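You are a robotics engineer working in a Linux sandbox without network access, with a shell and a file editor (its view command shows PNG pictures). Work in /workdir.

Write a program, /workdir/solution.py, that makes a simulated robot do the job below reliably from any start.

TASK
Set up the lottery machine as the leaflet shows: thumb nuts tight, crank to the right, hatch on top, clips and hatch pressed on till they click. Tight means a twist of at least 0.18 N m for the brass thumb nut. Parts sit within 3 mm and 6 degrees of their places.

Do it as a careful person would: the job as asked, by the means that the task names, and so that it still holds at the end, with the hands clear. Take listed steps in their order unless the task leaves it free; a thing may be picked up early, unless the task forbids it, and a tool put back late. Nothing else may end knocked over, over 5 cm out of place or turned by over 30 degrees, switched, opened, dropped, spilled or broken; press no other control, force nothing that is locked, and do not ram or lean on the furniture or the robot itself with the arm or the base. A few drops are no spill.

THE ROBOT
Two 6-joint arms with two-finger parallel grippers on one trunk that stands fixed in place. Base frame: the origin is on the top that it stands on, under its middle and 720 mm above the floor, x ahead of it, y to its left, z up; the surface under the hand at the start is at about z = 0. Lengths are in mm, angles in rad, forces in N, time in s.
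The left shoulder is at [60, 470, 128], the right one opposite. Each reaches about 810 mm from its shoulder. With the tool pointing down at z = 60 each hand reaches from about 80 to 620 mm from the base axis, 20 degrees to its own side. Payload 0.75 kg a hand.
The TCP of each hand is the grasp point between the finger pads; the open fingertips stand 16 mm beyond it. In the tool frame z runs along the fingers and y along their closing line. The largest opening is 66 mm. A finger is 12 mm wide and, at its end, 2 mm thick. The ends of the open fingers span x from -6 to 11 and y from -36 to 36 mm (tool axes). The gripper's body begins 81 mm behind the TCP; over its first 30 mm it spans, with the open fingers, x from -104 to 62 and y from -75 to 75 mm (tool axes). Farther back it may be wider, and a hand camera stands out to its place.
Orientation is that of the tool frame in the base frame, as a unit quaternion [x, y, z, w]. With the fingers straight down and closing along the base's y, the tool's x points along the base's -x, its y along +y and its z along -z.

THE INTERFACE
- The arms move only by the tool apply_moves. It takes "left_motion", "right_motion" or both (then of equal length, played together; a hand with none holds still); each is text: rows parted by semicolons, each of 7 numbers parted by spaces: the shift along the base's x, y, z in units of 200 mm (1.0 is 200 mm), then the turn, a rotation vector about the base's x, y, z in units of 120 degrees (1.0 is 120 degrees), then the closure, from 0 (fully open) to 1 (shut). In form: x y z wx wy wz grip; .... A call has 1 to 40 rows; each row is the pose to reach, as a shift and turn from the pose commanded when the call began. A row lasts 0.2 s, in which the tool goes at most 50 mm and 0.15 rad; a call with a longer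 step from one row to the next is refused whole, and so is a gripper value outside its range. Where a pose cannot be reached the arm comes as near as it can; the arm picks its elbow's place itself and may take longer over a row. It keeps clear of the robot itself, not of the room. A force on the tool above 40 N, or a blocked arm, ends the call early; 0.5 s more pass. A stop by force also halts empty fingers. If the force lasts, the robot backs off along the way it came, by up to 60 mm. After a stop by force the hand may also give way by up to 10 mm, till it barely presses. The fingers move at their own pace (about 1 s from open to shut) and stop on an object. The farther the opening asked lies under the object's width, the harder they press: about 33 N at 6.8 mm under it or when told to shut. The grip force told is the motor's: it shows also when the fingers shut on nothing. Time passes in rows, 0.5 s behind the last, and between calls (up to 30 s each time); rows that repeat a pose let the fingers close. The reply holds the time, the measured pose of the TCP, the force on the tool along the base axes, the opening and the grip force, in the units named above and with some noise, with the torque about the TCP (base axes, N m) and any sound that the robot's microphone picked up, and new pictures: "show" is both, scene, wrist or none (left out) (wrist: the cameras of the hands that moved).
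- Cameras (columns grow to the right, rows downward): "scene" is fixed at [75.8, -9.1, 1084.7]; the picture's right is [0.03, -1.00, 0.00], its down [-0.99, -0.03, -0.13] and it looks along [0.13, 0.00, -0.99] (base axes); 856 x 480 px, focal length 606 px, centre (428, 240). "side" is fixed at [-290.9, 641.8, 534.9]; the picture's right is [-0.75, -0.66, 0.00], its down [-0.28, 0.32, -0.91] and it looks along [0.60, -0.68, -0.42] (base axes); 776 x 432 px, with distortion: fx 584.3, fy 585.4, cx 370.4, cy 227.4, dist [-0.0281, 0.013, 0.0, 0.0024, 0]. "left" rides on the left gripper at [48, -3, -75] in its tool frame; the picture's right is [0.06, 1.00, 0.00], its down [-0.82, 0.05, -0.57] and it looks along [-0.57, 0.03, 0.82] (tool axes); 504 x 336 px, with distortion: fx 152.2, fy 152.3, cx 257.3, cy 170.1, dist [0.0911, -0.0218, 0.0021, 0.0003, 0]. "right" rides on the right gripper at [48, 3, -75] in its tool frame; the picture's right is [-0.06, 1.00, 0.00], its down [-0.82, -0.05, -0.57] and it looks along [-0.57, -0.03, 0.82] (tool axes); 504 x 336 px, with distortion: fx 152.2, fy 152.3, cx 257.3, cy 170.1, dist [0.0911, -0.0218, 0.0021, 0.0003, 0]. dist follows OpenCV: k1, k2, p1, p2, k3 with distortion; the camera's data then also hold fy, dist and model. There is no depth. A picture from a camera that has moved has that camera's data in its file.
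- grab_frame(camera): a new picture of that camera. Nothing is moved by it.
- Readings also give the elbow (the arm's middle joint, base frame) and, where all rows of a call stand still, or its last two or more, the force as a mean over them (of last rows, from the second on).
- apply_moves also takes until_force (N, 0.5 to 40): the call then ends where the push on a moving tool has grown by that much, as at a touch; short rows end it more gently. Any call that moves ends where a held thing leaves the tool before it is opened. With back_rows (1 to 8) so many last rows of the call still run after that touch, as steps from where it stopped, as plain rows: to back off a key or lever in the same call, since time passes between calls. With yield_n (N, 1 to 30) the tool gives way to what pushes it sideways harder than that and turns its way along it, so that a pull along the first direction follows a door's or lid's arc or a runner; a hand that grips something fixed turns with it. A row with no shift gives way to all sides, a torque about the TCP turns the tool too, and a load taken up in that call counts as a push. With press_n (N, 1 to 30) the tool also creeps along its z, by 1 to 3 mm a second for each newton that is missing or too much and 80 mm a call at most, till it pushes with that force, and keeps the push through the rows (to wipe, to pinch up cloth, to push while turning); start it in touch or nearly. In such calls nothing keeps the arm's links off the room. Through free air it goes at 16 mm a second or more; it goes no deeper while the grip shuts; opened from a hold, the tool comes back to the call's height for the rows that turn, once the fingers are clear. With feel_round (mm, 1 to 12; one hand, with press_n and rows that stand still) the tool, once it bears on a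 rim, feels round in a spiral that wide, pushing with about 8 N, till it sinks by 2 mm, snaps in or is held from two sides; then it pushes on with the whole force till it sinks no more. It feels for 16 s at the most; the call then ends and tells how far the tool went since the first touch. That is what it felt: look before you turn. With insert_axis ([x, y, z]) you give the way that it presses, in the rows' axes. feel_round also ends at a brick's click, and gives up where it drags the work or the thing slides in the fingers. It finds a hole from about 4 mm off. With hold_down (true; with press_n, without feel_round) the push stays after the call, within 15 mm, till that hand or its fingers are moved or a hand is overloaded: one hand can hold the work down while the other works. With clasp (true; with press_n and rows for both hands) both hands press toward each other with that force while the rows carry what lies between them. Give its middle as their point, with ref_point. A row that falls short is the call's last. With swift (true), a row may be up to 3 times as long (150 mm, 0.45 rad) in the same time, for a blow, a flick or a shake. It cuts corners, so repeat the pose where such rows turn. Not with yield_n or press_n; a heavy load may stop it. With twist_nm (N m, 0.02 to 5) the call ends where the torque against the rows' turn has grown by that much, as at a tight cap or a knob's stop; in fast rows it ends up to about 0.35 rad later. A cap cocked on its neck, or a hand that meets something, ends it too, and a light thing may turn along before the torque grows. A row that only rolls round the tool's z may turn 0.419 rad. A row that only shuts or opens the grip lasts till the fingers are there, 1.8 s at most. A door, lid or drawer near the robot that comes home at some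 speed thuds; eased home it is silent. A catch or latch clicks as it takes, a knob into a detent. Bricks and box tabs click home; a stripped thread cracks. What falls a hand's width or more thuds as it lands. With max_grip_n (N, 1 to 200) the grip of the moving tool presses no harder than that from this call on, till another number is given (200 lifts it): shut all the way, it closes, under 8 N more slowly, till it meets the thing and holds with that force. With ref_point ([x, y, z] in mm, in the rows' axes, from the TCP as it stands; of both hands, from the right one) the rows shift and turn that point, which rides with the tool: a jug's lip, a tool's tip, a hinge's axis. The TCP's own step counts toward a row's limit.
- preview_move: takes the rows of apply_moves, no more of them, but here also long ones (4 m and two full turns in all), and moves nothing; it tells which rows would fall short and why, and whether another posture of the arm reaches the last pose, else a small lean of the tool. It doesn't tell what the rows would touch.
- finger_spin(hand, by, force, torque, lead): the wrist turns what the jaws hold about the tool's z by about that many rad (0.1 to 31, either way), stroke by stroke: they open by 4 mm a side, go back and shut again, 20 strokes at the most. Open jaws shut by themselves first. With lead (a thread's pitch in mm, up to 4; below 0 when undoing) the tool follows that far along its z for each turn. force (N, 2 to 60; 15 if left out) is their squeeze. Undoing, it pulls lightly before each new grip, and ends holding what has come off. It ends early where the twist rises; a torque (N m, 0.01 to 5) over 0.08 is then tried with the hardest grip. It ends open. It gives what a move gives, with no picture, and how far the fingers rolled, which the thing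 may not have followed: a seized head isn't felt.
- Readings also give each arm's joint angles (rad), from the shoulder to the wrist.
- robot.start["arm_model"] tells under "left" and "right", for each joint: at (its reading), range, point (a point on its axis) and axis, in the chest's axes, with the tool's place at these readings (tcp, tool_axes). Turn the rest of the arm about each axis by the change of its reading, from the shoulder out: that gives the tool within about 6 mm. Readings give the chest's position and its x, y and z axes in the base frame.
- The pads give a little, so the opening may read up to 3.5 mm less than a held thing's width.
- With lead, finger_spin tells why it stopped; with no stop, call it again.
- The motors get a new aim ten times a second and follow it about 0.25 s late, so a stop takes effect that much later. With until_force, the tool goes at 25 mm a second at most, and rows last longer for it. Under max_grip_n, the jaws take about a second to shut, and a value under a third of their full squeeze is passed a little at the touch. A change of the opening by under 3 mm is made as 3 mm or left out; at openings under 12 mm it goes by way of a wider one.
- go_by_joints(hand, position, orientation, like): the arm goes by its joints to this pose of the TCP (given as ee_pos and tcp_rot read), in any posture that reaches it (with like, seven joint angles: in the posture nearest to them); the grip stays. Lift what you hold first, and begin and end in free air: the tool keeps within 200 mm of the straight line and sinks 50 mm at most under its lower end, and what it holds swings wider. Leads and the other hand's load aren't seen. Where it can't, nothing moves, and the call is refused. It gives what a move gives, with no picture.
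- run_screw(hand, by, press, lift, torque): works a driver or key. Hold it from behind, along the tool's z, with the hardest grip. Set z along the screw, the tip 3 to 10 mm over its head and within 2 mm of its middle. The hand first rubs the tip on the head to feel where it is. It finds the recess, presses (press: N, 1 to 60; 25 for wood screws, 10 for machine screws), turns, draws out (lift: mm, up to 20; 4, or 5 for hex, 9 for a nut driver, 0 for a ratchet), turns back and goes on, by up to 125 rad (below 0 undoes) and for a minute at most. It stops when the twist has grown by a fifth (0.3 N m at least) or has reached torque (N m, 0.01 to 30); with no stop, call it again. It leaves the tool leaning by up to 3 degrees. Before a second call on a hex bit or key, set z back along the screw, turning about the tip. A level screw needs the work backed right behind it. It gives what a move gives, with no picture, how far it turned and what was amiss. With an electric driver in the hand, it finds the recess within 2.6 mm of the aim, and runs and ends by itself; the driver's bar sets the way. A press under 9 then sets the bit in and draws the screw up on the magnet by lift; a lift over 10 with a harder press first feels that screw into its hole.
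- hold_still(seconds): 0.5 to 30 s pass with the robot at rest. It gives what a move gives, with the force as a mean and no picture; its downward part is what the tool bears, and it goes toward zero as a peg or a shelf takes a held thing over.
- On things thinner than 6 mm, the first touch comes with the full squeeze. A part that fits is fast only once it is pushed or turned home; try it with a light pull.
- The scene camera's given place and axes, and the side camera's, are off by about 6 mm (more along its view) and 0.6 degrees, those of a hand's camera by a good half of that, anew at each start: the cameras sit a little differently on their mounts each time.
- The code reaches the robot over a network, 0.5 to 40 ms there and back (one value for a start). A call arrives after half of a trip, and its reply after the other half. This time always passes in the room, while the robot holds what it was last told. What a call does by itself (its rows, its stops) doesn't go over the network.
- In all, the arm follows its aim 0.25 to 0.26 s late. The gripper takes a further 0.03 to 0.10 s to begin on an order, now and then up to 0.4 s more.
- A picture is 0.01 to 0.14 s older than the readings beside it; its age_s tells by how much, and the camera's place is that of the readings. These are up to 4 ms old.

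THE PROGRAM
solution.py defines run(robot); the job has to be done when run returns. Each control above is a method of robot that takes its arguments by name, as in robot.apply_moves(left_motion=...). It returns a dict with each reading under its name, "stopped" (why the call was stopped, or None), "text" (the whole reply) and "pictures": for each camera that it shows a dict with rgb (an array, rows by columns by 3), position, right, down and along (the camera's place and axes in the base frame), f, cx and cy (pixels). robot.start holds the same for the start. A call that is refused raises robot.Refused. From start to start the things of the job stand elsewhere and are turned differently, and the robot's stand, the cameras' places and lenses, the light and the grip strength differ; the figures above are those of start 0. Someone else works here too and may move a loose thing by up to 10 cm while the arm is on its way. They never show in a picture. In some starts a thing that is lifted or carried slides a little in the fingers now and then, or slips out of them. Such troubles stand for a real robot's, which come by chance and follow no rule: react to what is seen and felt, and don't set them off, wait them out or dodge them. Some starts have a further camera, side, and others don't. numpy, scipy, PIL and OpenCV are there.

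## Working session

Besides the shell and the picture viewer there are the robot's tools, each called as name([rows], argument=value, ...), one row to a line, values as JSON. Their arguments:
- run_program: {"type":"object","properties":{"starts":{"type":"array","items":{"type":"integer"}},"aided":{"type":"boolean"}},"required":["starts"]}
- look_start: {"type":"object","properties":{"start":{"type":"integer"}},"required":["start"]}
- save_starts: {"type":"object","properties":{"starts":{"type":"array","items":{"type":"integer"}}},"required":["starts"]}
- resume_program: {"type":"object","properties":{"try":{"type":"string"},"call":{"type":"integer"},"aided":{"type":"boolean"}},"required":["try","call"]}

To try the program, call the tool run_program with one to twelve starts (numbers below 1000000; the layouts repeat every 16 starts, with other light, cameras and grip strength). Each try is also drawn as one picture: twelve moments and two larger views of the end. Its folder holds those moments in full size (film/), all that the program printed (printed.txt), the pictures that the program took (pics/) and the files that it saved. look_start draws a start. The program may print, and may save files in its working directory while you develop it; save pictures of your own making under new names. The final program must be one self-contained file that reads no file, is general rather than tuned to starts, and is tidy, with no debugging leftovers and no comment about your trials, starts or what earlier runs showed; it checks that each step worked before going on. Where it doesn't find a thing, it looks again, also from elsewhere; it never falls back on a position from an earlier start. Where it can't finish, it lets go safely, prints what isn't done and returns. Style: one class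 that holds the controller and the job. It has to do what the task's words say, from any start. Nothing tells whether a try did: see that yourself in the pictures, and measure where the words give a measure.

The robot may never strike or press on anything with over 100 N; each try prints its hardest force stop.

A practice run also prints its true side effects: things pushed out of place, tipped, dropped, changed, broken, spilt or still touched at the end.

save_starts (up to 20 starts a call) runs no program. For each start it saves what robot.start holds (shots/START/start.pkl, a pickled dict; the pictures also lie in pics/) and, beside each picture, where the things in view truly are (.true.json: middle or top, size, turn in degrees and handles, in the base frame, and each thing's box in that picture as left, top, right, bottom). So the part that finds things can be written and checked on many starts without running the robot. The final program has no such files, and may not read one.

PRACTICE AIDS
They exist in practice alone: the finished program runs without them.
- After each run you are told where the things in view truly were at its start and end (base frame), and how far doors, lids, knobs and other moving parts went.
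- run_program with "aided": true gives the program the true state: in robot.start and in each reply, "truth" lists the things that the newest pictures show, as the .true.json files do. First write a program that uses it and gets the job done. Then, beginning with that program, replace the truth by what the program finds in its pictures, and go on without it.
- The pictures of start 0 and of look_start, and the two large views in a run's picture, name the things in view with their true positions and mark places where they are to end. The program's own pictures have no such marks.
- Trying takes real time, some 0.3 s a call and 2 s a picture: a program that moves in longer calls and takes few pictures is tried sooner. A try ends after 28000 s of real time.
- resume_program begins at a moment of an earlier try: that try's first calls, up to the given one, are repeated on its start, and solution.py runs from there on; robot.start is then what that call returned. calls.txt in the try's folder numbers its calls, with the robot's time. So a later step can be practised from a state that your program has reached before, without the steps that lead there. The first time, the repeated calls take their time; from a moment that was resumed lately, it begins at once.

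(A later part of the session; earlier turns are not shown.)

```bash
cd /workdir; cat src/g_sight.py src/z_dev.py dev/x4.py dev/r.py dev/fake.py dev/p1.py
```

```text
    # ------------------------------------------------------------ looking with the hands
    def look(self, arm):
        """A picture of the hand's camera, placed by the arm's calibration."""
        self.send(arm, [], show='wrist')
        v = new_view(self.reply['pictures'][arm.name])
        v.q, v.width = self.joints(arm), float(self.read(arm, 'grip_width'))
        self.place_camera(arm, v)
        return v

    def place_camera(self, arm, v):
        v.tool = self.tool(arm, v.q)
        v.T = v.tool @ arm.mount
        v.robot = [(hand_shape(round(v.width), False), v.tool)]
        v.load = [(arm.held.shape, v.tool @ arm.hold)] if arm.held else []

    def overview(self):
        v = new_view(self.robot.grab_frame(camera='scene')['pictures']['scene'])
        v.robot = FIXTURES[1:]
        for arm in self.arms:
            q = self.joints(arm)
            v.robot += self.movers(arm, q) + [(UPPER_ARM, chain(arm.base, q)[1])]
        return v

    def in_front(self, v, thing, T):
        """What may hide the thing in this view, were it at T."""
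        eye, end = v.T[:3, 3], put(T, thing.shape.middle)
        line = np.linspace(eye, end, 50)
        return [(s, B) for s, B in v.robot + v.load + self.obstacles(thing)
                if norm(line - put(B, s.middle)).min() < s.radius + thing.shape.radius]

    def find_mount(self, arm, views):
        """Where the camera sits on the hand, from the fingers' outlines in some of its pictures."""
        v = new_view(self.reply['pictures'][arm.name])
        v.tone, v.T = np.mean([view.tone for view in views], 0), arm.mount
        fits = [fit(v, finger_outline(OPEN), HERE, [], v.T, spread(3, 3, 5, .25, .25, .25), self.rng) for _ in range(3)]
        best = max(fits, key=lambda f: f.score)
        if best.score > .4:
            arm.mount = inv(best.T) @ arm.mount
        return best.score > .4

    def viewpoints(self, arm, count):
        """Well spread postures from which the hand's camera sees the plinth."""
        others, found = self.surroundings(arm), []
        middle = put(self.plinth.T, (0, 0, TOP))
        azimuth = np.degrees(np.arctan2(*(middle - arm.base)[1::-1]))
        for _ in range(3000):
            lean, tilt, spin, ahead, far = self.rng.uniform((-80, 0, -130, 10, 110), (80, 45, 130, 70, 170))
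            T = pose(middle) @ turn('z', azimuth + lean) @ turn('y', -tilt) @ turn('z', spin - lean) @ DOWN
            q = self.reach(arm, T @ shift(-ahead, 0, -far), .15)
            if q is not None and self.room(self.links(arm, q, OPEN), others, 45) >= 45:
                found.append(q)
            if len(found) == 60:
                break
        found, chosen = np.array(found), [int(np.argmin([abs(q[3]) + abs(q[5]) for q in found]))]
        while len(chosen) < count:
            gaps = norm((found[:, None] - found[chosen]) * (3, 2, 1.5, 2, 1.5, .8))
            chosen.append(int(gaps.min(1).argmax()))
        return sorted(found[chosen], key=lambda q: q[5] * arm.side)

    def fit_plinth(self, arm, v, sigma, tries):
        """Keeps with the view the best fit of the plinth in it, as the plinth's pose in the camera's frame."""
        self.place_camera(arm, v)
        others = self.in_front(v, self.plinth, self.plinth.T)
        for rng in [self.rng] * tries or [None]:
            f = fit(v, self.plinth.shape, self.plinth.T, others, v.T, sigma, rng)
            f = fit(v, self.plinth.shape, f.T, others, f.T, spread(9, 9, 9, 3, 3, 3), reaches=(1.5, 1.5))
            if f.score > v.score:
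                v.score, v.plinth = f.score, inv(v.T) @ f.T
                v.weights = np.linalg.cholesky(np.linalg.inv(np.linalg.inv(f.H + np.eye(6) * 1e-3) * .25 +
                                                             np.diag(spread(.2, .2, .2, .06, .06, .06) ** 2))).T

    def solve_arm(self, arm, views, mount):
        """Fits the joints' zeros, the base and the mount to the views. Gives each view's misfit."""
        sigma = np.r_[np.radians([3, 1, 1, 3, 2, 2]), 20, 20, 2, spread(.4, .4, .4, .25, .25, .25)]
        read = [v.q - arm.zero for v in views]

        def misfits(x):
            zero, base, change = np.split(x * sigma, [6, 9])
            return np.array([v.weights @ unscrew(inv(chain(arm.shoulder + base, q + zero)[-1] @ mount @ screw(change)
                                                     @ v.plinth) @ self.plinth.T) for v, q in zip(views, read)])

        def cost(x):
            r = misfits(x)
            return np.r_[(r / (1 + (r ** 2).sum(1, keepdims=True) / 30) ** .4).ravel(), x]

        x = least_squares(lambda x: np.r_[misfits(x).ravel() / 5, x], np.zeros(15), loss='soft_l1', max_nfev=20).x
        x = least_squares(cost, x, max_nfev=30).x
        arm.zero, base, change = np.split(x * sigma, [6, 9])
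        arm.base, arm.mount = arm.shoulder + base, mount @ screw(change)
        for v, q in zip(views, read):
            v.q = q + arm.zero
        return norm(misfits(x))

    def calibrate(self, arm):
        """Learns how the arm truly stands to its readings, from views of the plinth."""
        views, mount = [], None
        for count in (7, 4, 4):
            for q in self.viewpoints(arm, count):
                if self.travel(arm, q, 40):
                    views.append(self.look(arm))
                    views[-1].score = -1
            if mount is None and self.find_mount(arm, views):
                mount = arm.mount
            if mount is None:
                continue
            for sigma, tries in ((spread(9, 9, 7, 3, 3, 3), 2), (spread(3, 3, 3, 1, 1, 1), 1), (spread(2, 2, 2, .5, .5, .5), 0)):
                for v in views:
                    self.fit_plinth(arm, v, sigma, tries)
                    v.distances = None
                misfits = self.solve_arm(arm, views, mount)
            if sum(m < 6 and v.score > .25 for m, v in zip(misfits, views)) >= 6:
                return True
        return False

    def best_fit(self, v, thing, T, others, pivot, sigma, good):
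        """A plain fit, or where that is not good, the best of some searches."""
        best = fit(v, thing.shape, T, others, pivot, sigma)
        for widen in (1, 1.5, 2.5):
            if best.score < good:
                f = fit(v, thing.shape, T, others, pivot, sigma * np.where(sigma > spread(2, 2, 2, .9, .9, .9), widen, 1), self.rng)
                best = f if f.score > best.score + .02 else best
        return best

    def see_machine(self, v):
        """Corrects the pose of the plinth, and with it of all that is set on it."""
        level = flat(*self.plinth.T[:2, 3], 0, yaw_of(self.plinth.T))
        f = self.best_fit(v, self.plinth, level, self.in_front(v, self.plinth, level), level, STANDING, .45)
        if f.count > 30 and f.score > .3:
            self.move_machine(f.T)
        return f

    def move_machine(self, T):
        for thing in self.things:
            if thing.place is not None:
                thing.T = T @ inv(self.plinth.T) @ thing.T
        self.plinth.T = T

    def see_held(self, arm, v):
        """Corrects where the held part sits in the hand."""
        pad = v.tool @ shift(*PAD)
        f = self.best_fit(v, arm.held, v.tool @ arm.hold, v.robot, pad, IN_HAND, .5)
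        if f.score < .4:
            slid = [fit(v, arm.held.shape, v.tool @ arm.hold, v.robot, pad, spread(6, .7, 6, 2, 20, 2), self.rng) for _ in range(4)]
            f = max([f] + [g for g in slid if g.score > f.score + .05], key=lambda g: g.score)
        if f.score > .25:
            arm.hold = inv(v.tool) @ f.T
            v.load = [(arm.held.shape, f.T)]
        return f

    def see_part(self, v, part, sigma):
        """Corrects the pose of a part on the machine. Tells whether it was seen."""
        pivot = part.T @ shift(*KINDS[part.kind].key)
        f = self.best_fit(v, part, part.T, self.in_front(v, part, part.T), pivot, sigma, .55)
        if f.score > .3:
            part.T = f.T
        return f.score > .3

    def see_drum(self, v):
        return self.see_part(v, self.drum, spread(1.5, 1.5, .7, 8, .3, .4))

    def see_seat(self, v, name):
        f = self.see_machine(v)
        need(self.see_drum(v) if name == 'hatch' else f.score > .3 and f.count > 30, 'the machine is not where it was')

    # ------------------------------------------------------------ finding the things
    def on_plinth(self, point):
        return self.plinth.T is not None and (np.abs(put(inv(self.plinth.T), point)[:2]) < (120, 95)).all()

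    def refine(self, v, maps, thing, T, loose):
        """Fits a thing that lies about at T, level on the table, a board or the plinth, or else leaning."""
        shape, eye, middle = thing.shape, v.T[:3, 3], put(T, thing.shape.centroid)
        up = max((put(A, rest[2, :3]) for rest in KINDS[thing.kind].rests for A in KINDS[thing.kind].alike), key=T[2, :3].dot)
        level = pose(middle) @ screw(np.r_[0, 0, 0, rotation_onto(T[:3, :3] @ up, (0, 0, 1))]) @ pose(-middle) @ T
        part, others, fits = bool(KINDS[thing.kind].grips), self.in_front(v, thing, T), []
        for floor in (shape.low[2],) if not part else (TOP, TOP + 8) if self.on_plinth(middle) else (BOARD, 0):
            along = pose((eye - middle) * (floor - lowest(shape, level)) / (eye - middle)[2])
            fits.append(fit(v, shape, along @ level, others, along @ pose(middle), spread(loose, loose, .7, .3, .3, 6), self.rng))
        best = max(fits, key=lambda f: f.score)
        for start in (best.T, T) if part and best.score < .7 else ():
            f = fit(v, shape, start, others, pose(put(start, shape.centroid)), spread(3, 3, 3, 9, 9, 4), self.rng)
            best = f if f.score > max(best.score, max(f.score for f in fits) + .07) else best
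        ways = [fit(v, shape, best.T @ A, others, best.T, STANDING / 10, reaches=(1.5,)) for A in (HERE, turn('z', 180))]
        if len(KINDS[thing.kind].alike) == 1 and np.diff([(f.score - .3) * f.count for f in ways]) > 3.5:
            best = ways[1]
        best.cover = match(v, maps, shape, best.T)[0]
        best.quality = min(best.score, .8) * min(best.cover + .1, .8) * (best.count > 12)
        return best

    def find(self, v, maps, thing, near, within):
        """Searches a view for a thing; gives its best fit, or None."""
        kind = KINDS[thing.kind]
        model = SimpleNamespace(shape=thing.shape, alike=kind.alike)
        pixels, best = blobs(v, maps, thing.shape, near, within, 16), None
        for rests in (kind.rests[:1], kind.rests[1:]):
            tried, candidates = [], guesses(v, maps, model, rests, pixels)
            for score, T in candidates:
                if score < max(.2, .7 * candidates[0][0]) or len(tried) > 6 or tried and best.quality > .5:
                    break
                if not any(self.alike(thing, T, other, 8, 20) for other in tried):
                    tried.append(T)
                    f = self.refine(v, maps, thing, T, 2 + thing.shape.radius / 25)
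                    best = f if not best or f.quality > best.quality else best
            if best and best.quality > (.55 if thing.tumbled else SURE):
                break
        return best

    def alike(self, thing, A, B, mm, degrees):
        """Whether the thing looks about the same at these two poses."""
        turns = KINDS[thing.kind].alike
        angle = tilt_of(inv(A) @ B) if len(turns) > 2 else np.degrees(min(norm(rotvec(inv(A) @ B @ t)) for t in turns))
        return angle < degrees and norm(put(A - B, thing.shape.centroid)) < mm

    def spot(self, v, thing, within=150, least=FOUND, slack=0):
        """Looks for a thing where it was, then round about, and notes a change of over slack mm. Gives the fit's quality."""
        maps, known = unexplained(v, self.obstacles(thing)), thing.T is not None
        best = self.refine(v, maps, thing, thing.T, 5) if known else None
        if not best or best.quality < (.55 if thing.tumbled else SURE):
            f = self.find(v, maps, thing, *((put(thing.T, thing.shape.centroid), within) if known else ((250, 0), 700)))
            best = f if f and (not best or f.quality > best.quality + .05 and f.quality > least) else best
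        if not best or best.quality < FOUND:
            return 0.
        if not (known and self.alike(thing, thing.T, best.T, slack, slack)):
            if thing is self.plinth:
                self.move_machine(flat(*best.T[:2, 3], 0, yaw_of(best.T)))
            else:
                thing.T = best.T
        return best.quality

    def review(self):
        """Looks from above for whatever is missing or has been moved. Gives the things that were seen."""
        v, seen = self.overview(), []
        for thing in list(self.things):
            if thing.place is None and thing.kind in KIT and not any(thing is arm.held for arm in self.arms):
                hidden = thing.T is not None and np.mean([hides(s, put(inv(T) @ thing.T, thing.shape.skin), put(inv(T), v.T[:3, 3]))
                                                          for s, T in v.robot], 1).sum() > .25
                if not hidden and self.spot(v, thing, 300 if thing.tumbled else 150, .38, 7):
                    seen.append(thing)
        return seen

    def look_around(self, things):
        """Searches for things with the hands' cameras, from above where they were and then all over the table."""
        best = {id(thing): 0. for thing in things}
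        for x, y in [thing.T[:2, 3] for thing in things if thing.T is not None] + LOOKOUTS:
            arm = self.arms[int(y < 0)]
            wanted = [thing for thing in things if best[id(thing)] < SURE]
            if not wanted:
                break
            self.park(self.partner(arm))
            azimuth = np.degrees(np.arctan2(y - arm.base[1], x - arm.base[0]))
            postures = [self.reach(arm, flat(x, y, z, azimuth) @ shift(-back) @ DOWN, .05) for z in (220, 290) for back in (0, 60)]
            q = next((q for q in postures if q is not None and self.room(self.movers(arm, q), self.surroundings(arm), 30) >= 30), None)
            if q is not None and self.travel(arm, q, 30):
                v = self.look(arm)
                for thing in wanted:
                    best[id(thing)] = max(best[id(thing)], self.spot(v, thing, 700, max(FOUND, best[id(thing)])))
        for arm in self.arms:
            self.park(arm)
        return all(best.values())


# ================================================================ development only
import pickle, time, os, sys
from PIL import Image, ImageDraw
np.set_printoptions(precision=2, suppress=True, linewidth=200)
_log = None
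def print(*a):
    global _log
    _log = _log or open('log.txt', 'w')
    _log.write(' '.join('%.2f' % x if isinstance(x, float) else str(x) for x in a) + '\n'); _log.flush()
TRUE_KIND = {'lottery plinth': 'plinth', 'drum upright': 'upright', 'red lottery drum': 'drum', 'green ball dish': 'dish', 'prize sign': 'sign', 'brass thumb nut': 'nut', 'black axle clip': 'clip', 'gold drum hatch': 'hatch', 'brass hand bell': 'bell', 'large lottery parts board': 'large_board', 'small lottery parts board': 'small_board', 'lottery machine leaflet': 'leaflet'}
def true_things(things):
    if isinstance(things, dict): things = things['things']
    out = []
    for t in things:
        k = TRUE_KIND.get(t['name'])
        if k not in KINDS: continue
        T = flat(*t['centre'][:2], max(0, t['centre'][2] - t['size'][2] / 2) if t['tilt'] else t['foot_top_z'][0], t['yaw'])
        if k == 'small_board': T[2, 3] = 0
        if k == 'drum': T = T @ shift(-21)
        out.append(SimpleNamespace(kind=k, shape=KINDS[k].shape, T=T, place=None, tumbled=False, tilt=t['tilt']))
    return out
def six(T): return np.r_[T[:3, 3], np.degrees(rotvec(T))]
def overlay(v, shapes, others=(), scale=2, box=None, label=''):
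    im = Image.fromarray(v.rgb); box = box or (0, 0, im.width, im.height)
    im = im.crop(box).resize((int((box[2] - box[0]) * scale), int((box[3] - box[1]) * scale)), Image.BICUBIC)
    d = ImageDraw.Draw(im)
    for k, (s, T) in enumerate(shapes):
        for (u, w) in (visible_edges(v, s, T, [o for o in list(others) + list(shapes) if o[1] is not T]).uv + .5 - box[:2]) * scale:
            d.rectangle([u - .5, w - .5, u + .5, w + .5], fill=[(0, 255, 255), (255, 0, 255), (0, 255, 0)][k % 3])
    im = im.rotate(180) if v.size[0] == 504 else im
    ImageDraw.Draw(im).text((3, 3), label, fill=(255, 255, 0))
    return im
class Counter:
    def __init__(s, robot, n=0): s.robot, s.n, s.start, s.Refused = robot, n, robot.start, robot.Refused
    def __getattr__(s, name):
        f = getattr(s.robot, name)
        def call(**kw):
            r = f(**kw); s.n += 1
            if r.get('stopped'): print('   call', s.n, 'stopped:', r['stopped'])
            extra = [f'{k}: {r[k]}' for k in r if not k.startswith(('left_', 'right_', 'chest')) and 'allow a turn' not in k and 'stops so far' not in k and k != r.get('stopped') and k not in ('stopped', 'text', 'time_s', 'pictures', 'truth')]
            if extra and name != 'grab_frame': print('   call', s.n, extra)
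            if 'truth' in r and r.get('pictures'): s.truth = r['truth']
            return r
        return call
class Base(Job):
    def __init__(s, robot):
        c = Counter(robot)
        if not {'left', 'right'} <= set(c.start.get('pictures', {})):
            c.start = dict(c.start, pictures=pickle.load(open('/workdir/shots/0/start.pkl', 'rb'))['pictures'])
        super().__init__(c); s.reply = robot.start; s.pics = 0
    def bind(s):
        s.plinth, s.drum = ([t for t in s.things if t.kind == k][0] for k in ('plinth', 'drum'))
    def seed(s):
        s.things = true_things(s.robot.start['truth']); s.bind()
    def save(s, tag):
        def strip(t): return SimpleNamespace(**{**vars(t), 'shape': None if t.shape is KINDS[t.kind].shape else t.shape, 'place': None if t.place is None else [k for k, (_, r) in enumerate(STEPS) if r is t.place][0]})
        arms = [SimpleNamespace(**{**vars(a), 'held': [i for i, t in enumerate(s.things) if t is a.held]}) for a in s.arms]
        pickle.dump(dict(things=[strip(t) for t in s.things], arms=arms, n=s.robot.n, spots=s.spots, rng=s.rng, done=getattr(s, 'done', 0)), open(f'state_{s.robot.n}.pkl', 'wb'))
        print(f'== {tag} at call {s.robot.n}, t={s.reply["time_s"]}, cpu={time.process_time():.0f}')
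    def load(s, path):
        d = pickle.load(open(path, 'rb')); s.things, s.arms, s.robot.n, s.spots, s.rng, s.done = d['things'], d['arms'], d['n'], d['spots'], d['rng'], d['done']
        for t in s.things: t.shape = t.shape or KINDS[t.kind].shape; t.place = None if t.place is None else STEPS[t.place][1]
        for a in s.arms: a.held = s.things[a.held[0]] if a.held else None
        s.bind()
    def look(s, arm):
        v = super().look(arm); v.n = s.robot.n
        return v
    def draw(s, v, shapes, tag='', **kw):
        overlay(v, shapes, v.robot, label=f'{v.n} {tag}', **kw).save(f'o_{v.n:04d}_{tag}.png')
def note(s, name, f):
    print('   see', name, 'score %.2f n %.0f' % (f.score, f.count), 'change', (f.change * [1, 1, 1, 57, 57, 57]).round(1))
class Dev(Base):
    done = 0; skip = 0; last = 99
    def look(s, arm):
        v = super().look(arm); s.v = v
        pickle.dump(dict(picture=s.reply['pictures'][arm.name], T=v.T, tool=v.tool, width=v.width, truth=s.reply.get('truth'), held=arm.held and (arm.held.kind, arm.hold), things=[(t.kind, t.T) for t in s.things]), open(f'v_{v.n:04d}.pkl', 'wb'))
        return v
    def overview(s):
        v = super().overview(); v.n = s.robot.n
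        return v
    def true(s, *names):
        return [(t['name'][-7:], t['centre'], t['yaw'], t['tilt']) for t in getattr(s.robot.__dict__.get('truth', None), 'copy', list)() if any(n in t['name'] for n in names)]
    def best_fit(s, v, thing, T, *a):
        f = super().best_fit(v, thing, T, *a); note(s, '%d %s%s' % (v.n, thing.kind, '*' * any(thing is a.held for a in s.arms)), f)
        return f
    def spot(s, v, thing, *a):
        before = thing.T; q = super().spot(v, thing, *a)
        if v.size[0] == 504 or thing.T is not before or not q:
            print('   spot', v.n, thing.kind, 'q %.2f' % q, '' if thing.T is None else six(thing.T).round() if before is None else 'by %s' % np.r_[put(thing.T - before, thing.shape.centroid), six(thing.T @ inv(before))[3:]].round(1))
        return q
    def calibrate(s, arm):
        r = super().calibrate(arm); print('calibrated', arm.name, r, np.degrees(arm.zero).round(1), (arm.base - arm.shoulder).round(1)); return r
    def plan(s, parts, place):
        t = time.process_time(); part, p, final = super().plan(parts, place)
        print('  plan', part.kind, six(part.T).round(), p.arm.name, 'lean %.0f cost %.1f' % (180 - tilt_of(p.tool), p.cost), 'final' if final else 'STOPOVER %s' % six(p.tool @ inv(p.grip)).round(), '%.1fs' % (time.process_time() - t)); return part, p, final
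    def height(s, arm, place):
        h = super().height(arm, place); T = inv(place) @ s.tool(arm) @ arm.hold; key = KINDS[arm.held.kind].key
        print('   down', s.robot.n, (put(T, key) - key).round(1), 'F', s.read(arm, 'contact_force'), 'w', s.read(arm, 'grip_width')); return h
    def press_home(s, arm, goal, place):
        n = s.robot.n; r = super().press_home(arm, goal, place); print('  pressed', r, 'steps', s.robot.n - n - 1); s.height(arm, place); return r
    def sits(s, arm, part):
        r = super().sits(arm, part); D = inv(s.place(part.kind, part.place)) @ part.T; D = min((D @ A for A in KINDS[part.kind].alike), key=lambda D: norm(rotvec(D)))
        print('  SITS' if r else '  SITS NOT', part.kind, six(D).round(1), s.true('drum', part.kind))
        s.draw(s.v, [(s.plinth.shape, s.plinth.T), (part.shape, part.T)], part.kind); return r
    def see_drum(s, v):
        r = super().see_drum(v); print('   drum tilt %.1f' % six(inv(s.plinth.T) @ s.drum.T)[3], s.true('red')); return r
    def centre_on(s, arm, nut, angle):
        up, goal = super().centre_on(arm, nut, angle); s.goal = goal
        print('  nut', s.robot.n, 'up %.1f' % up, 'miss %.1f' % s.miss(arm, goal, [PAD]), [t[1:3] for t in s.true('nut') if norm(np.array(t[1][:2]) - goal[:2, 3]) < 50]); return up, goal
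    def roll(s, arm, *rows):
        t = super().roll(arm, *rows)
        print('     roll', s.robot.n, rows[0][0], 'twist %.2f' % t, (put(s.tool(arm), PAD) - put(getattr(s, 'goal', HERE), PAD)).round(1), 'w', s.read(arm, 'grip_width'), s.read(arm, 'finger_force')); return t
    def tighten(s, arm, nut, running):
        r = super().tighten(arm, nut, running); print('  TIGHT' if r else '  not tight', 'running %.2f' % running); return r
    def recover(s, name):
        print('  RECOVER', name, s.robot.n); super().recover(name); print('  recovered', s.robot.n, s.true(name))
    def persist(s, name, work):
        s.skip += 1
        if s.skip <= s.done or s.skip > s.last: return True
        r = super().persist(name, work); s.done += 1; s.save(name + (' done' if r else ' FAILED')); return r
    def report(s):
        truth = s.robot.grab_frame(camera='scene').get('truth')
        if not truth: return
        P = [flat(*t['centre'][:2], 0, t['yaw']) for t in truth if 'plinth' in t['name']][0]
        print('END', ' '.join('%s%s y%d t%d' % (t['name'].split()[-1], put(inv(P), t['centre']).round().astype(int), wrap(t['yaw'] - yaw_of(P)), t['tilt']) for t in truth if not any(w in t['name'] for w in ('plinth', 'board', 'leaflet'))))
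def run(robot):
    s = Dev(robot); s.run(); s.report()
"""kinematic stand-in for the robot: checks that code runs, no physics, blank pictures"""
import pickle, json, numpy as np, sys
sys.path.insert(0,'/workdir')
from scipy.spatial.transform import Rotation
class Fake:
    class Refused(Exception): pass
    def __init__(s, st):
        s.start=pickle.load(open(f'/workdir/shots/{st}/start.pkl','rb'))
        s.start['truth']=json.load(open(f'/workdir/shots/{st}/pics/000_scene.true.json'))['things']
        s.r=dict(s.start); s.r.pop('arm_model'); s.r['text']=''; s.rows=0; s.calls=0
    def apply_moves(s, **kw):
        s.calls+=1
        for h in ('left','right'):
            if h+'_motion' in kw:
                R=np.array([[float(x) for x in r.split()] for r in kw[h+'_motion'].split(';')]); assert len(R)<=40; s.rows+=len(R)
                P=np.vstack([np.zeros(3),R[:,:3]*200]); Q=Rotation.from_rotvec(np.vstack([np.zeros(3),R[:,3:6]*np.radians(120)]))
                assert np.linalg.norm(np.diff(P,axis=0),axis=1).max()<=50 and (Q[1:]*Q[:-1].inv()).magnitude().max()<=.15
                s.r[h+'_ee_pos']=np.array(s.r[h+'_ee_pos'])+P[-1]; s.r[h+'_tcp_rot']=(Q[-1]*Rotation.from_quat(s.r[h+'_tcp_rot'])).as_quat()
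                s.r[h+'_grip_width']=66*(1-R[-1,6])
        return dict(s.r)
    def grab_frame(s, **kw): return dict(s.r)
    def preview_move(s, **kw): return dict(text='')
import sys; sys.path[:0]=['/workdir','/workdir/dev']
from fake import Fake
from solution import *
from builtins import print
for st in map(int,sys.argv[1:]):
    r=Fake(st); s=Base(r); s.seed(); out=[]
    for arm in s.arms: s.park(arm)
    for kind,rel in STEPS:
        for k in range(3):
            t0=time.time(); place=s.place(kind,rel)
            parts=sorted([t for t in s.things if t.kind==kind and t.place is None],key=lambda t:norm((t.T-place)[:3,3]))
            try: part,p,final=s.plan(parts,place)
            except RuntimeError as e: out.append('!!'+str(e)); part=parts[0]; break
            out.append('%s:%s%.0f/%.1f%s%s'%(kind[:3],p.arm.name[0],180-tilt_of(p.tool),p.cost,'' if final else ' VIA%s'%six(p.tool@inv(p.grip)).round(),' %.0fs'%(time.time()-t0) if time.time()-t0>3 else ''))
            if kind!='sign': s.spots.append((part.shape.radius,(*put(part.T,part.shape.centroid)[:2],lowest(part.shape,part.T))))
            if final: break
            part.T=p.tool@inv(p.grip)
        part.T,part.place=place,rel
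        if kind=='upright': s.join(s.plinth,part)
    print(st,' '.join(out),flush=True)
```

```bash
cd /workdir; cat src/b_shapes.py src/c_vision.py
```

```text
# ---------------------------------------------------------------- the kit's parts (z up from the foot, mm)
TOP = 22.                                                   # the plinth's upper face


def box_shape(w, d, h, r=0.):
    s = new_shape(8)
    add_prism(s, rect(-w, w, -d, d), 0, h, r)
    return finish(s)


def plinth_shape():
    s = new_shape(5, 'walnut')
    add_prism(s, rect(-120, 120, -95, 95), 1.4, TOP, 2)
    s.step, s.colour = 2.5, None
    for x in (-86, 86):
        add_cone(s, 2.6, TOP, 2.6, TOP + 20, T=shift(x, 40), ends=(0, 1))
        for y in (12, 68):
            add_cone(s, 3.2, TOP, 1.9, TOP + 7, T=shift(x, y), ends=(0, 1))
    s.colour = 'brass'
    add_walls(s, 11.4, 8.4, 2.8, TOP, TOP + 24, T=shift(-90, -54))
    s.step = 4
    add_walls(s, 47.7, 30.8, 3.5, TOP, TOP + 6.7, T=shift(0, -58))
    for radius, out in ((24.7, -1), (28.1, 1)):
        add_circle(s, radius, TOP + 7, (out, 0), (0, 1), T=shift(86, -54))
    return finish(s)


def upright_shape():
    s = new_shape(3, 'beech')
    half = [(38, 0), (38, 7.8), (17.7, 100), (17.7, 125), (6.2, 125), (6.2, 107)]
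    add_prism(s, half + [(-y, z) for y, z in half[::-1]], -35, -21.2, T=ON_EDGE, solid=False)
    s.edges = [e for e in s.edges if e[0] < -21.3 or e[2] > 7.8]
    for piece in (half[:3] + [(-y, z) for y, z in half[:3]], rect(-17.7, 17.7, 95, 107),
                  rect(6.2, 17.7, 100, 125), rect(-17.7, -6.2, 100, 125)):
        add_solid(s, piece, -35, -21.2, ON_EDGE)
    n = len(s.edges)
    add_prism(s, rect(-21.2, 35, -40, 40), 0, 7.8)
    s.edges[n:] = [e for e in s.edges[n:] if e[0] > -21.1]
    add_edge(s, (-21.2, -40, 7.8), (-21.2, 40, 7.8), (0, 0, 1), (1, 0, 0))
    for y in (-28, 0, 28):
        add_circle(s, 3.3, 7.8, (0, 1), (0, 1), T=shift(18, y))
    return finish(s)


def drum_shape():
    s = new_shape(4, 'red')
    axis = shift(z=70) @ ON_EDGE
    add_prism(s, ngon(70 / np.cos(np.pi / 8), 8, np.pi / 8), -26, 26, .8, axis)
    s.step, s.colour = 2.5, None
    add_circle(s, 16, 140, (0, 1), (0, 1))
    add_cone(s, 4.9, -52, 4.9, 64, T=axis)
    add_cone(s, 11, -31, 11, 31, T=axis)
    add_prism(s, rect(-6, 6, -47.5, 6), 60.8, 64, T=axis)
    add_cone(s, 6.9, 64, 6.9, 93.5, 1, shift(z=-41.6) @ axis)
    return finish(s)


def dish_shape():
    s = new_shape(3, 'green')
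    add_prism(s, rect(-43, 43, -26, 26), 0, 22, 3, solid=False)
    add_prism(s, rect(-39.4, 39.4, -22.4, 22.4)[::-1], 21.9, 22, solid=False, ends=(0, 1))
    add_solid(s, rect(-43, 43, -26, 26), 0, 4)
    for side in (-1, 1):
        add_solid(s, rect(-43, 43, side * 22.4, side * 26), 0, 22)
        add_solid(s, rect(side * 39.4, side * 43, -26, 26), 0, 22)
    return finish(s)


def sign_shape():
    s = new_shape(3, 'white')
    add_prism(s, rect(-30, 30, -4, 4), 100.3, 140, .4)
    s.colour = 'beech'
    add_prism(s, rect(-6.8, 6.8, -3.9, 3.9), 0, 100.3, ends=(1, 0))
    return finish(s)


def nut_shape():
    s = new_shape(2, 'brass')
    add_cone(s, 13.2, 6.2, 13.2, 17)
    add_cone(s, 7, 0, 7, 6.2, ends=(1, 0))
    add_circle(s, 2.9, 17, (0, 1), (0, 1))
    return finish(s)


def clip_shape():
    s = new_shape(2, 'black')
    add_prism(s, rect(-9, 9, -22.5, 22.5), 6.3, 19.1, 2.3)
    for y in (-22.4, 18.8):
        add_prism(s, rect(-8.8, 8.8, y, y + 3.6), 0, 6.3, .3)
    add_prism(s, rect(-6.8, 6.8, -4.8, 4.8), .8, 6.3, ends=(1, 0))
    return finish(s)


def hatch_shape():
    s = new_shape(2.5, 'brass')
    add_cone(s, 14, 0, 14, 7.3, ends=(1, 0))
    add_cone(s, 21, 7.3, 21, 11.2, 1)
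    add_cone(s, 6.8, 12, 6.8, 20.6, ends=(1, 0))
    add_cone(s, 8.8, 20.6, 8.8, 28, 2)
    return finish(s)


def bell_shape():
    s = new_shape(3)
    profile = [(24, 0), (24, 1.6), (17.3, 15), (12.6, 34), (6.9, 39.5), (7.15, 79), (8.8, 87.2), (5, 94)]
    for a, b in zip(profile, profile[1:]):
        s.colour = 'brass' if b[1] < 40 else 'black'
        add_cone(s, *a, *b, ends=(a[1] == 0, b[1] == 94))
    return finish(s)


def leaflet_shape():
    s = new_shape(10, 'white')
    add_prism(s, [(-96, 0), (96, 0), (45, 265)], -210, 210, T=ON_EDGE)
    return finish(s)


# ---------------------------------------------------------------- the robot's own shapes
OPEN = 66.                                                  # the widest opening
PAD = np.array([3., 0., 10.])                               # where the fingers bear, in the tool's frame
DOWN = turn('y', 180)
FINGER_EDGES = (((-1.8, .2, 13.1), (-21.7, 5.7, -41)), ((9.1, 1.1, 15), (16.1, 18.2, -21.6)),
                ((1, .1, 15.5), (6.8, .3, 16.3)))


@lru_cache(None)
def hand_shape(width, with_camera=True):
    s = new_shape(4, halo=1.2)
    for side in (-1, 1):
        T = np.diag([1., side, 1, 1]) @ shift(y=width / 2)
        tip = [(-1.2, 0, 15.4), (-1.2, 1.5, 15.4), (8.8, 0, 16.6), (8.8, 1.5, 16.6)]
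        add_hull(s, tip + [(-27, 7, -55), (-27, 26, -55), (19.5, 5, -39), (19.5, 26, -39)], T)
        add_solid(s, ngon(10.8, 8), 6.5, 26, T @ shift(16.5, 0, -50) @ turn('x', -90))
        add_solid(s, rect(-26, 22, 7, 26), -81, -52, T)
    add_solid(s, rect(-23, 23, -75, 75), -102, -81)
    if with_camera:
        add_solid(s, rect(42, 62, -14, 14), -95, -65)
        add_solid(s, rect(-104, -58, -26, 26), -152, -104)
        add_solid(s, rect(-60, 50, -32, 32), -150, -102)
        add_solid(s, rect(-30, 30, -32, 32), -225, -150)
    return finish(s)


@lru_cache(None)
def finger_outline(width):
    s = new_shape(4)
    for side in (-1, 1):
        for a, b in FINGER_EDGES:
            add_edge(s, a, b, (1, 0, -1), (1, 0, -1.01), T=np.diag([1., side, 1, 1]) @ shift(y=width / 2))
    add_solid(s, rect(-23, 23, -75, 75), -102, -81)
    return finish(s)


def column_shape(*stages):
    s = new_shape()
    for radius, z0, z1 in stages:
        add_solid(s, ngon(radius, 8), z0, z1)
    return finish(s)


LIMB, UPPER_ARM = column_shape((36, -10, 300)), column_shape((30, 0, 260), (60, 260, 350))


# ---------------------------------------------------------------- pictures
def new_view(picture):
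    """One picture with its camera; T is the camera's pose."""
    U, _, V = np.linalg.svd(np.c_[picture['right'], picture['down'], picture['along']])
    rgb = np.ascontiguousarray(picture['rgb'])
    return SimpleNamespace(
        rgb=rgb, tone=cv2.GaussianBlur(rgb.astype(np.float32), (0, 0), .6), size=np.array(rgb.shape[1::-1]),
        f=np.array([picture['f'], picture.get('fy', picture['f'])]), c=np.array([picture['cx'], picture['cy']]) - .45,
        dist=np.asarray(picture.get('dist', np.zeros(5)), float), T=pose(picture['position'], U @ V),
        robot=[], load=[], distances=None, tints=None)


def project(v, P):
    """Pixels of points given in the camera's frame."""
    q = P[..., :2] / np.maximum(P[..., 2:], 1e-3)
    x, y = q[..., 0], q[..., 1]
    k1, k2, p1, p2, k3 = v.dist
    r2 = np.minimum(x * x + y * y, 4.)
    k = 1 + r2 * (k1 + r2 * (k2 + r2 * k3))
    return np.stack([x * k + 2 * p1 * x * y + p2 * (r2 + 2 * x * x),
                     y * k + p1 * (r2 + 2 * y * y) + 2 * p2 * x * y], -1) * v.f + v.c


def in_sight(v, P, margin=3):
    uv = project(v, P)
    return (P[:, 2] > 5) & (uv > margin).all(1) & (uv < v.size - 1 - margin).all(1)


def sample(image, uv):
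    flat_uv = uv.reshape(-1, 2).astype(np.float32)
    grid = np.vstack([flat_uv, np.zeros((-len(flat_uv) % 512 or 512, 2), np.float32)]).reshape(-1, 512, 2)
    got = cv2.remap(image, grid, None, cv2.INTER_LINEAR, borderMode=cv2.BORDER_REPLICATE)
    return got.reshape(grid.size // 2, -1)[:len(flat_uv)].reshape(*uv.shape[:-1], got.size * 2 // grid.size)


def visible_edges(v, shape, T, others):
    """The edge samples of a shape at T that this view shows past the others (shape, pose), and their lines."""
    C = inv(v.T) @ T
    P, D, keep, sharp = edges_from(shape, inv(C)[:3, 3])
    keep &= in_sight(v, put(C, P))
    for s, B in [(shape, T)] + others:
        if keep.any():
            keep[keep] = ~hides(s, put(inv(B) @ T, sharp[keep]), put(inv(B), v.T[:3, 3]))
    seen = put(C, P[keep])
    uv = project(v, seen)
    J = np.stack([(project(v, seen + .01 * e) - uv) / .01 for e in np.eye(3)], -1)
    along = np.einsum('nij,nj->ni', J, D[keep] @ C[:3, :3].T)
    normal = unit(np.c_[-along[:, 1], along[:, 0]])
    return SimpleNamespace(seen=seen, uv=uv, normal=normal, slope=np.einsum('ni,nij->nj', normal, J),
                           weight=np.minimum(1, norm(along) * 1.2))


def seek(v, uv, normal, reach):
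    """How far along each normal the nearest clear edge of the picture lies, and how clear it is."""
    steps = np.arange(-reach - 1.5, reach + 1.51, .5)
    line = uv[:, None] + steps[None, :, None] * normal[:, None]
    along = np.c_[normal[:, 1], -normal[:, 0]][:, None]
    profile = sum(sample(v.tone, line + k * along) for k in (-1, 0, 1)) / 3
    g = norm(profile[:, 2:] - profile[:, :-2])
    mid, steps = g[:, 1:-1], steps[2:-2]
    clear = mid ** 2 / (mid ** 2 + 12. ** 2) * ((mid >= g[:, :-2]) & (mid > g[:, 2:]))
    i, n = (clear * np.exp(-.5 * (steps / (reach * .6)) ** 2)).argmax(1), np.arange(len(uv))
    a, b, c = g[n, i], g[n, i + 1], g[n, i + 2]
    return steps[i] + .5 * np.clip(.5 * (a - c) / np.minimum(a - 2 * b + c, -1e-6), -1, 1), clear[n, i]


def edge_distances(v):
    """For faint and for strong edges, and for eight directions: each pixel's distance from the nearest edge."""
    if v.distances is None:
        gx, gy = (cv2.Sobel(v.tone, cv2.CV_32F, *d, scale=1 / 8) for d in ((1, 0), (0, 1)))
        xx, yy, xy = (gx * gx).sum(2), (gy * gy).sum(2), (gx * gy).sum(2)
        angle = .5 * np.arctan2(2 * xy, xx - yy)
        size = np.sqrt(.5 * (xx + yy + np.hypot(xx - yy, 2 * xy)))
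        grid = np.dstack(np.meshgrid(*[np.arange(n, dtype=np.float32) for n in v.size]))
        step = np.dstack([np.cos(angle), np.sin(angle)])
        crest = np.all([size >= cv2.remap(size, grid + k * step, None, cv2.INTER_LINEAR) for k in (-1, 1)], 0)
        v.distances = np.array([[cv2.distanceTransform(
            np.uint8(~(crest & (size > least) & (np.abs(wrap(angle - k * np.pi / 8, np.pi)) < .33))), cv2.DIST_L2, 3)
            for k in range(8)] for least in (7, 18)]).clip(0, 50)
    return v.distances


def search(v, lines, pivot, sigma, rng, count=1500, rounds=6):
    """Random search for the change about the pivot that lays the edge samples on the picture's edges."""
    C = inv(v.T) @ pivot
    some = rng.permutation(len(lines.seen))[:200]
    P, normal, weight = put(inv(C), lines.seen[some]), lines.normal[some], lines.weight[some]
    bins = np.round(np.arctan2(normal[:, 1], normal[:, 0]) * 8 / np.pi).astype(int) % 8
    x = rng.normal(size=(count, 6))
    x[0] = 0
    for k in range(rounds):
        change = x * sigma
        moved = P @ Rotation.from_rotvec(change[:, 3:]).as_matrix().transpose(0, 2, 1) + change[:, None, :3]
        at = np.clip(project(v, put(C, moved)).round(), 0, v.size - 1).astype(int)
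        width = 4 * .3 ** (k / (rounds - 1))
        near = (1 / (1 + (edge_distances(v)[:, bins, at[..., 1], at[..., 0]] / width) ** 2)).mean(0)
        best = x[np.argsort(.004 * (x ** 2).sum(1) - near @ weight / weight.sum())[:max(6, 40 >> k)]]
        x = best[rng.integers(len(best), size=count // 2)] + rng.normal(size=(count // 2, 6)) * .4 * .65 ** k
        x[:len(best)] = best
    return best[0] * sigma


def slopes(v, lines, pivot):
    """How each edge sample moves across its line as the body shifts along and turns about the pivot's axes."""
    C = inv(v.T) @ pivot
    g = lines.slope @ C[:3, :3]
    return np.c_[g, np.cross(put(inv(C), lines.seen), g)]


def fit(v, shape, T, others, pivot, sigma, rng=None, reaches=(3, 2, 1.5, 1.5)):
    """Fits a shape, expected at T give or take sigma about the pivot, to the picture's edges.

    With rng, a coarse search goes first. The score is the share of the edges that were met."""
    x, relative = np.zeros(6), inv(pivot) @ T
    if rng is not None:
        lines = visible_edges(v, shape, T, others)
        if len(lines.seen) > 8:
            x = search(v, lines, pivot, sigma, rng)
    for reach in reaches:
        lines = visible_edges(v, shape, pivot @ screw(x) @ relative, others)
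        J, (r, clear) = slopes(v, lines, pivot @ pose(x[:3])), seek(v, lines.uv, lines.normal, reach)
        step = np.zeros(6)
        for scale in np.array([.9, .6, .45, .4, .4]) * reach:
            W = clear * lines.weight / (1 + ((r - J @ step) / scale) ** 2) ** 2 / max(1, reach / 2) ** 2
            H = J.T @ (J * W[:, None])
            step = np.linalg.solve(H + np.diag(sigma ** -2.), J.T @ (W * r) - x / sigma ** 2)
        x = x + step
    met = (clear * lines.weight * np.exp(-.5 * ((r - J @ step) / .6) ** 2)).sum()
    count = lines.weight.sum()
    return SimpleNamespace(T=pivot @ screw(x) @ relative, change=x, H=H, count=count, score=met / (count + 5))


# ---------------------------------------------------------------- finding things by colour and outline
# Middle and spread of each colour against the table's: redder, yellower and brighter (logarithms).
COLOURS = dict(table=((0, 0, -.03), (.025, .07, .14)), white=((0, -.2, -.02), (.04, .06, .14)),
               beech=((.06, .22, -.14), (.035, .1, .2)), walnut=((.15, -.05, -.54), (.04, .09, .16)),
               red=((.85, .08, -.28), (.3, .16, .2)), green=((-.85, .13, -.8), (.25, .1, .25)),
               brass=((-.16, .8, -.35), (.08, .24, .28)), black=((.02, -.15, -1.15), (.06, .17, .28)))
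FOUND, SURE = .3, .42                                       # edge score times colour match of a thing that is there


def on_level(v, uv, z):
    """Where the rays through these pixels come down to a height."""
    lens = np.array([[v.f[0], 0, v.c[0]], [0, v.f[1], v.c[1]], [0, 0, 1]])
    q = cv2.undistortPoints(np.array(uv, float).reshape(-1, 1, 2), lens, v.dist).reshape(-1, 2)
    rays = np.c_[q, np.ones(len(q))] @ v.T[:3, :3].T
    return v.T[:3, 3] + rays * max(v.T[2, 3] - z, 1) / np.maximum(-rays[:, 2:], .05)


def level_grid(v, z):
    """Every third pixel, and the places at a height that these show."""
    u, w = np.meshgrid(*[np.arange(1, n, 3) for n in v.size])
    return u, w, on_level(v, np.dstack([u, w]), z)


def past(v, things, z):
    """An image of the pixels that look down to a height past all of these (shape, pose) pairs."""
    (u, _, P), eye = level_grid(v, z), v.T[:3, 3]
    rays, free = unit(P - eye), np.ones(len(P), bool)
    for shape, T in things:
        near = free & (norm(np.cross(rays, put(T, shape.middle) - eye)) < shape.radius)
        if near.any():
            free[near] = ~hides(shape, put(inv(T), P[near]), put(inv(T), eye))
    return cv2.resize(np.float32(free.reshape(u.shape)), v.size, interpolation=cv2.INTER_NEAREST)


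def tints(v):
    """How likely each pixel shows each colour, and under 'open' whether it looks past the robot."""
    if v.tints is None:
        (u, w, P), free = level_grid(v, 0), past(v, v.robot + v.load, 0)
        table = v.tone[w, u].reshape(-1, 3)[(free[w, u].ravel() > 0) & (np.abs(P[:, :2] - (250, 0)) < (230, 560)).all(1)]
        table = table if len(table) > 50 else v.tone.reshape(-1, 3)
        table = table[np.argsort(table.sum(1))][int(.55 * len(table)):int(.85 * len(table))].mean(0) + 10
        r, g, b = np.log((v.tone + 10) / table).transpose(2, 0, 1)
        x = np.dstack([r - g - .4 * (g - b), g - b, np.log((v.tone.max(2) + 10) / table.max())])
        odds = {name: (1 + (((x - middle) / sigma) ** 2).sum(2) / 8) ** -5.5 / np.prod(sigma)
                for name, (middle, sigma) in COLOURS.items()}
        total = sum(odds.values()) + odds['table'] + 1e-4
        v.tints = dict({name: np.float32(odds[name] / total * free) for name in odds}, open=free)
    return v.tints


def paint(v, shape, T):
    """The shape as the view would show it: the corner of a window in the picture, and the solid seen at each pixel."""
    C = inv(v.T) @ T
    outlines = [project(v, put(C, solid)).clip(-150, v.size + 150) for solid in shape.solids]
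    corner = np.vstack(outlines).min(0).astype(int) - 8
    image = np.full((np.vstack(outlines).max(0).astype(int) + 9 - corner)[::-1], -1, np.int16)
    for k in np.argsort([-norm(put(C, solid.mean(0))) - 1e3 * (colour == 'walnut')
                         for solid, colour in zip(shape.solids, shape.colours)]):
        cv2.fillConvexPoly(image, cv2.convexHull(np.int32((outlines[k] - corner) * 16)), int(k), shift=4)
    return corner, image


def window(image, corner, size):
    """A cut from the image, with zeros beyond its borders."""
    return cv2.warpAffine(image, np.c_[np.eye(2), -np.asarray(corner)], [int(n) for n in size], flags=cv2.INTER_NEAREST)


def unexplained(v, known):
    """The tints without what the known (shape, pose) pairs cover; things may lie on the plinth's slab."""
    slab = [pair for pair in known if pair[0].colours[0] == 'walnut']
    free = past(v, slab, TOP + 3) * past(v, [pair for pair in known if pair[0].colours[0] != 'walnut'], 0)
    free = cv2.erode(free, np.ones((3, 3)))
    return {name: tint * free for name, tint in tints(v).items()}


def match(v, maps, shape, T, reach=0):
    """How well the shape's colours fill its outline and end there, at the best shift within reach; and that shift."""
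    corner, image = paint(v, shape, T)
    colours, body = np.array(shape.colours + [None])[image], np.uint8(image >= 0)
    rim = cv2.dilate(body, np.ones((11, 11))) > cv2.dilate(body, np.ones((3, 3)))
    parts = {name: colours == name for name in set(shape.colours) - {None}}

    def total(name, mask):
        cut = window(maps[name], corner - reach, np.array(mask.shape[::-1]) + 2 * reach)
        return cv2.matchTemplate(cut, np.float32(mask), cv2.TM_CCORR)

    def share(hits, mask):
        return hits / np.maximum(total('open', mask), .35 * mask.sum() + 1)

    weights = {name: np.sqrt(mask.sum()) for name, mask in parts.items()}
    score = sum(share(total(name, mask), mask) * weights[name] for name, mask in parts.items()) / (sum(weights.values()) + 1e-6)
    score -= share(total(shape.colours[0], rim), rim)
    return score.max(), np.array(np.unravel_index(score.argmax(), score.shape)[::-1]) - reach


def blobs(v, maps, shape, near, within, count):
    """The pixels at which patches of the shape's main colour and size show."""
    main = shape.solids[0] if shape.colours[0] in ('white', 'walnut') else shape.corners
    size = np.sort(np.ptp(main, axis=0))[1:].mean() / 2
    x, y = np.meshgrid(np.arange(-80, 660, size / 5), np.arange(-660, 660, size / 5))
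    P = put(inv(v.T), np.dstack([x, y, np.full(x.shape, main[:, 2].mean())]).reshape(-1, 3))
    uv = project(v, P).clip(-9, 9999)
    tint = (sample(cv2.blur(maps[shape.colours[0]], (3, 3)), uv)[:, 0] * in_sight(v, P)).reshape(x.shape)
    blob = cv2.GaussianBlur(tint, (0, 0), 2.5) - .7 * cv2.GaussianBlur(tint, (0, 0), 7)
    peak = (blob == cv2.dilate(blob, np.ones((7, 7)))) & (blob > .07) & (np.hypot(x - near[0], y - near[1]) < within)
    peak &= x < 520 + size
    return uv[peak.ravel()][np.argsort(-blob[peak])[:count]]


def lowest(shape, T):
    return (shape.corners @ T[2, :3]).min() + T[2, 3]


def guesses(v, maps, kind, rests, pixels):
    """Poses of a part that rests so at one of these pixels, with how well their colours match; the best first."""
    shape, found = kind.shape, []
    for rest in rests:
        middle = put(rest, shape.centroid)
        for uv in pixels:
            at = on_level(v, uv, middle[2] + 6)[0]
            reach = int(min(60, .5 * shape.radius * v.f[0] / norm(at - v.T[:3, 3]))) + 2
            for yaw in range(0, 360 // len(kind.alike) if tilt_of(rest) < 1 else 360, 15):
                T = turn('z', yaw) @ pose(-middle) @ rest
                score, slip = match(v, maps, shape, pose(at) @ T, reach)
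                found.append((score, pose(on_level(v, uv + slip, at[2])[0]) @ T))
    return sorted(found, key=lambda guess: -guess[0])


def resting_poses(shape, alike):
    """The ways in which a shape can lie on a level top, the upright one first."""
    planes, ups = ConvexHull(shape.corners).equations, [np.array([0, 0, 1.])]
    for plane in planes:
        foot = shape.centroid - (plane[:3] @ shape.centroid + plane[3]) * plane[:3]
        if (planes[:, :3] @ foot + planes[:, 3]).max() < 1e-3 and all(-plane[:3] @ put(A, up) < .97 for A in alike for up in ups):
            ups.append(-plane[:3])
    turns = [screw(np.r_[0, 0, 0, rotation_onto(up, (0, 0, 1))]) for up in ups]
    turns += [turn('x', 17)] * (len(alike) > 2)             # a round thing on a board's edge
    return [shift(z=-lowest(shape, T)) @ T for T in turns]
```

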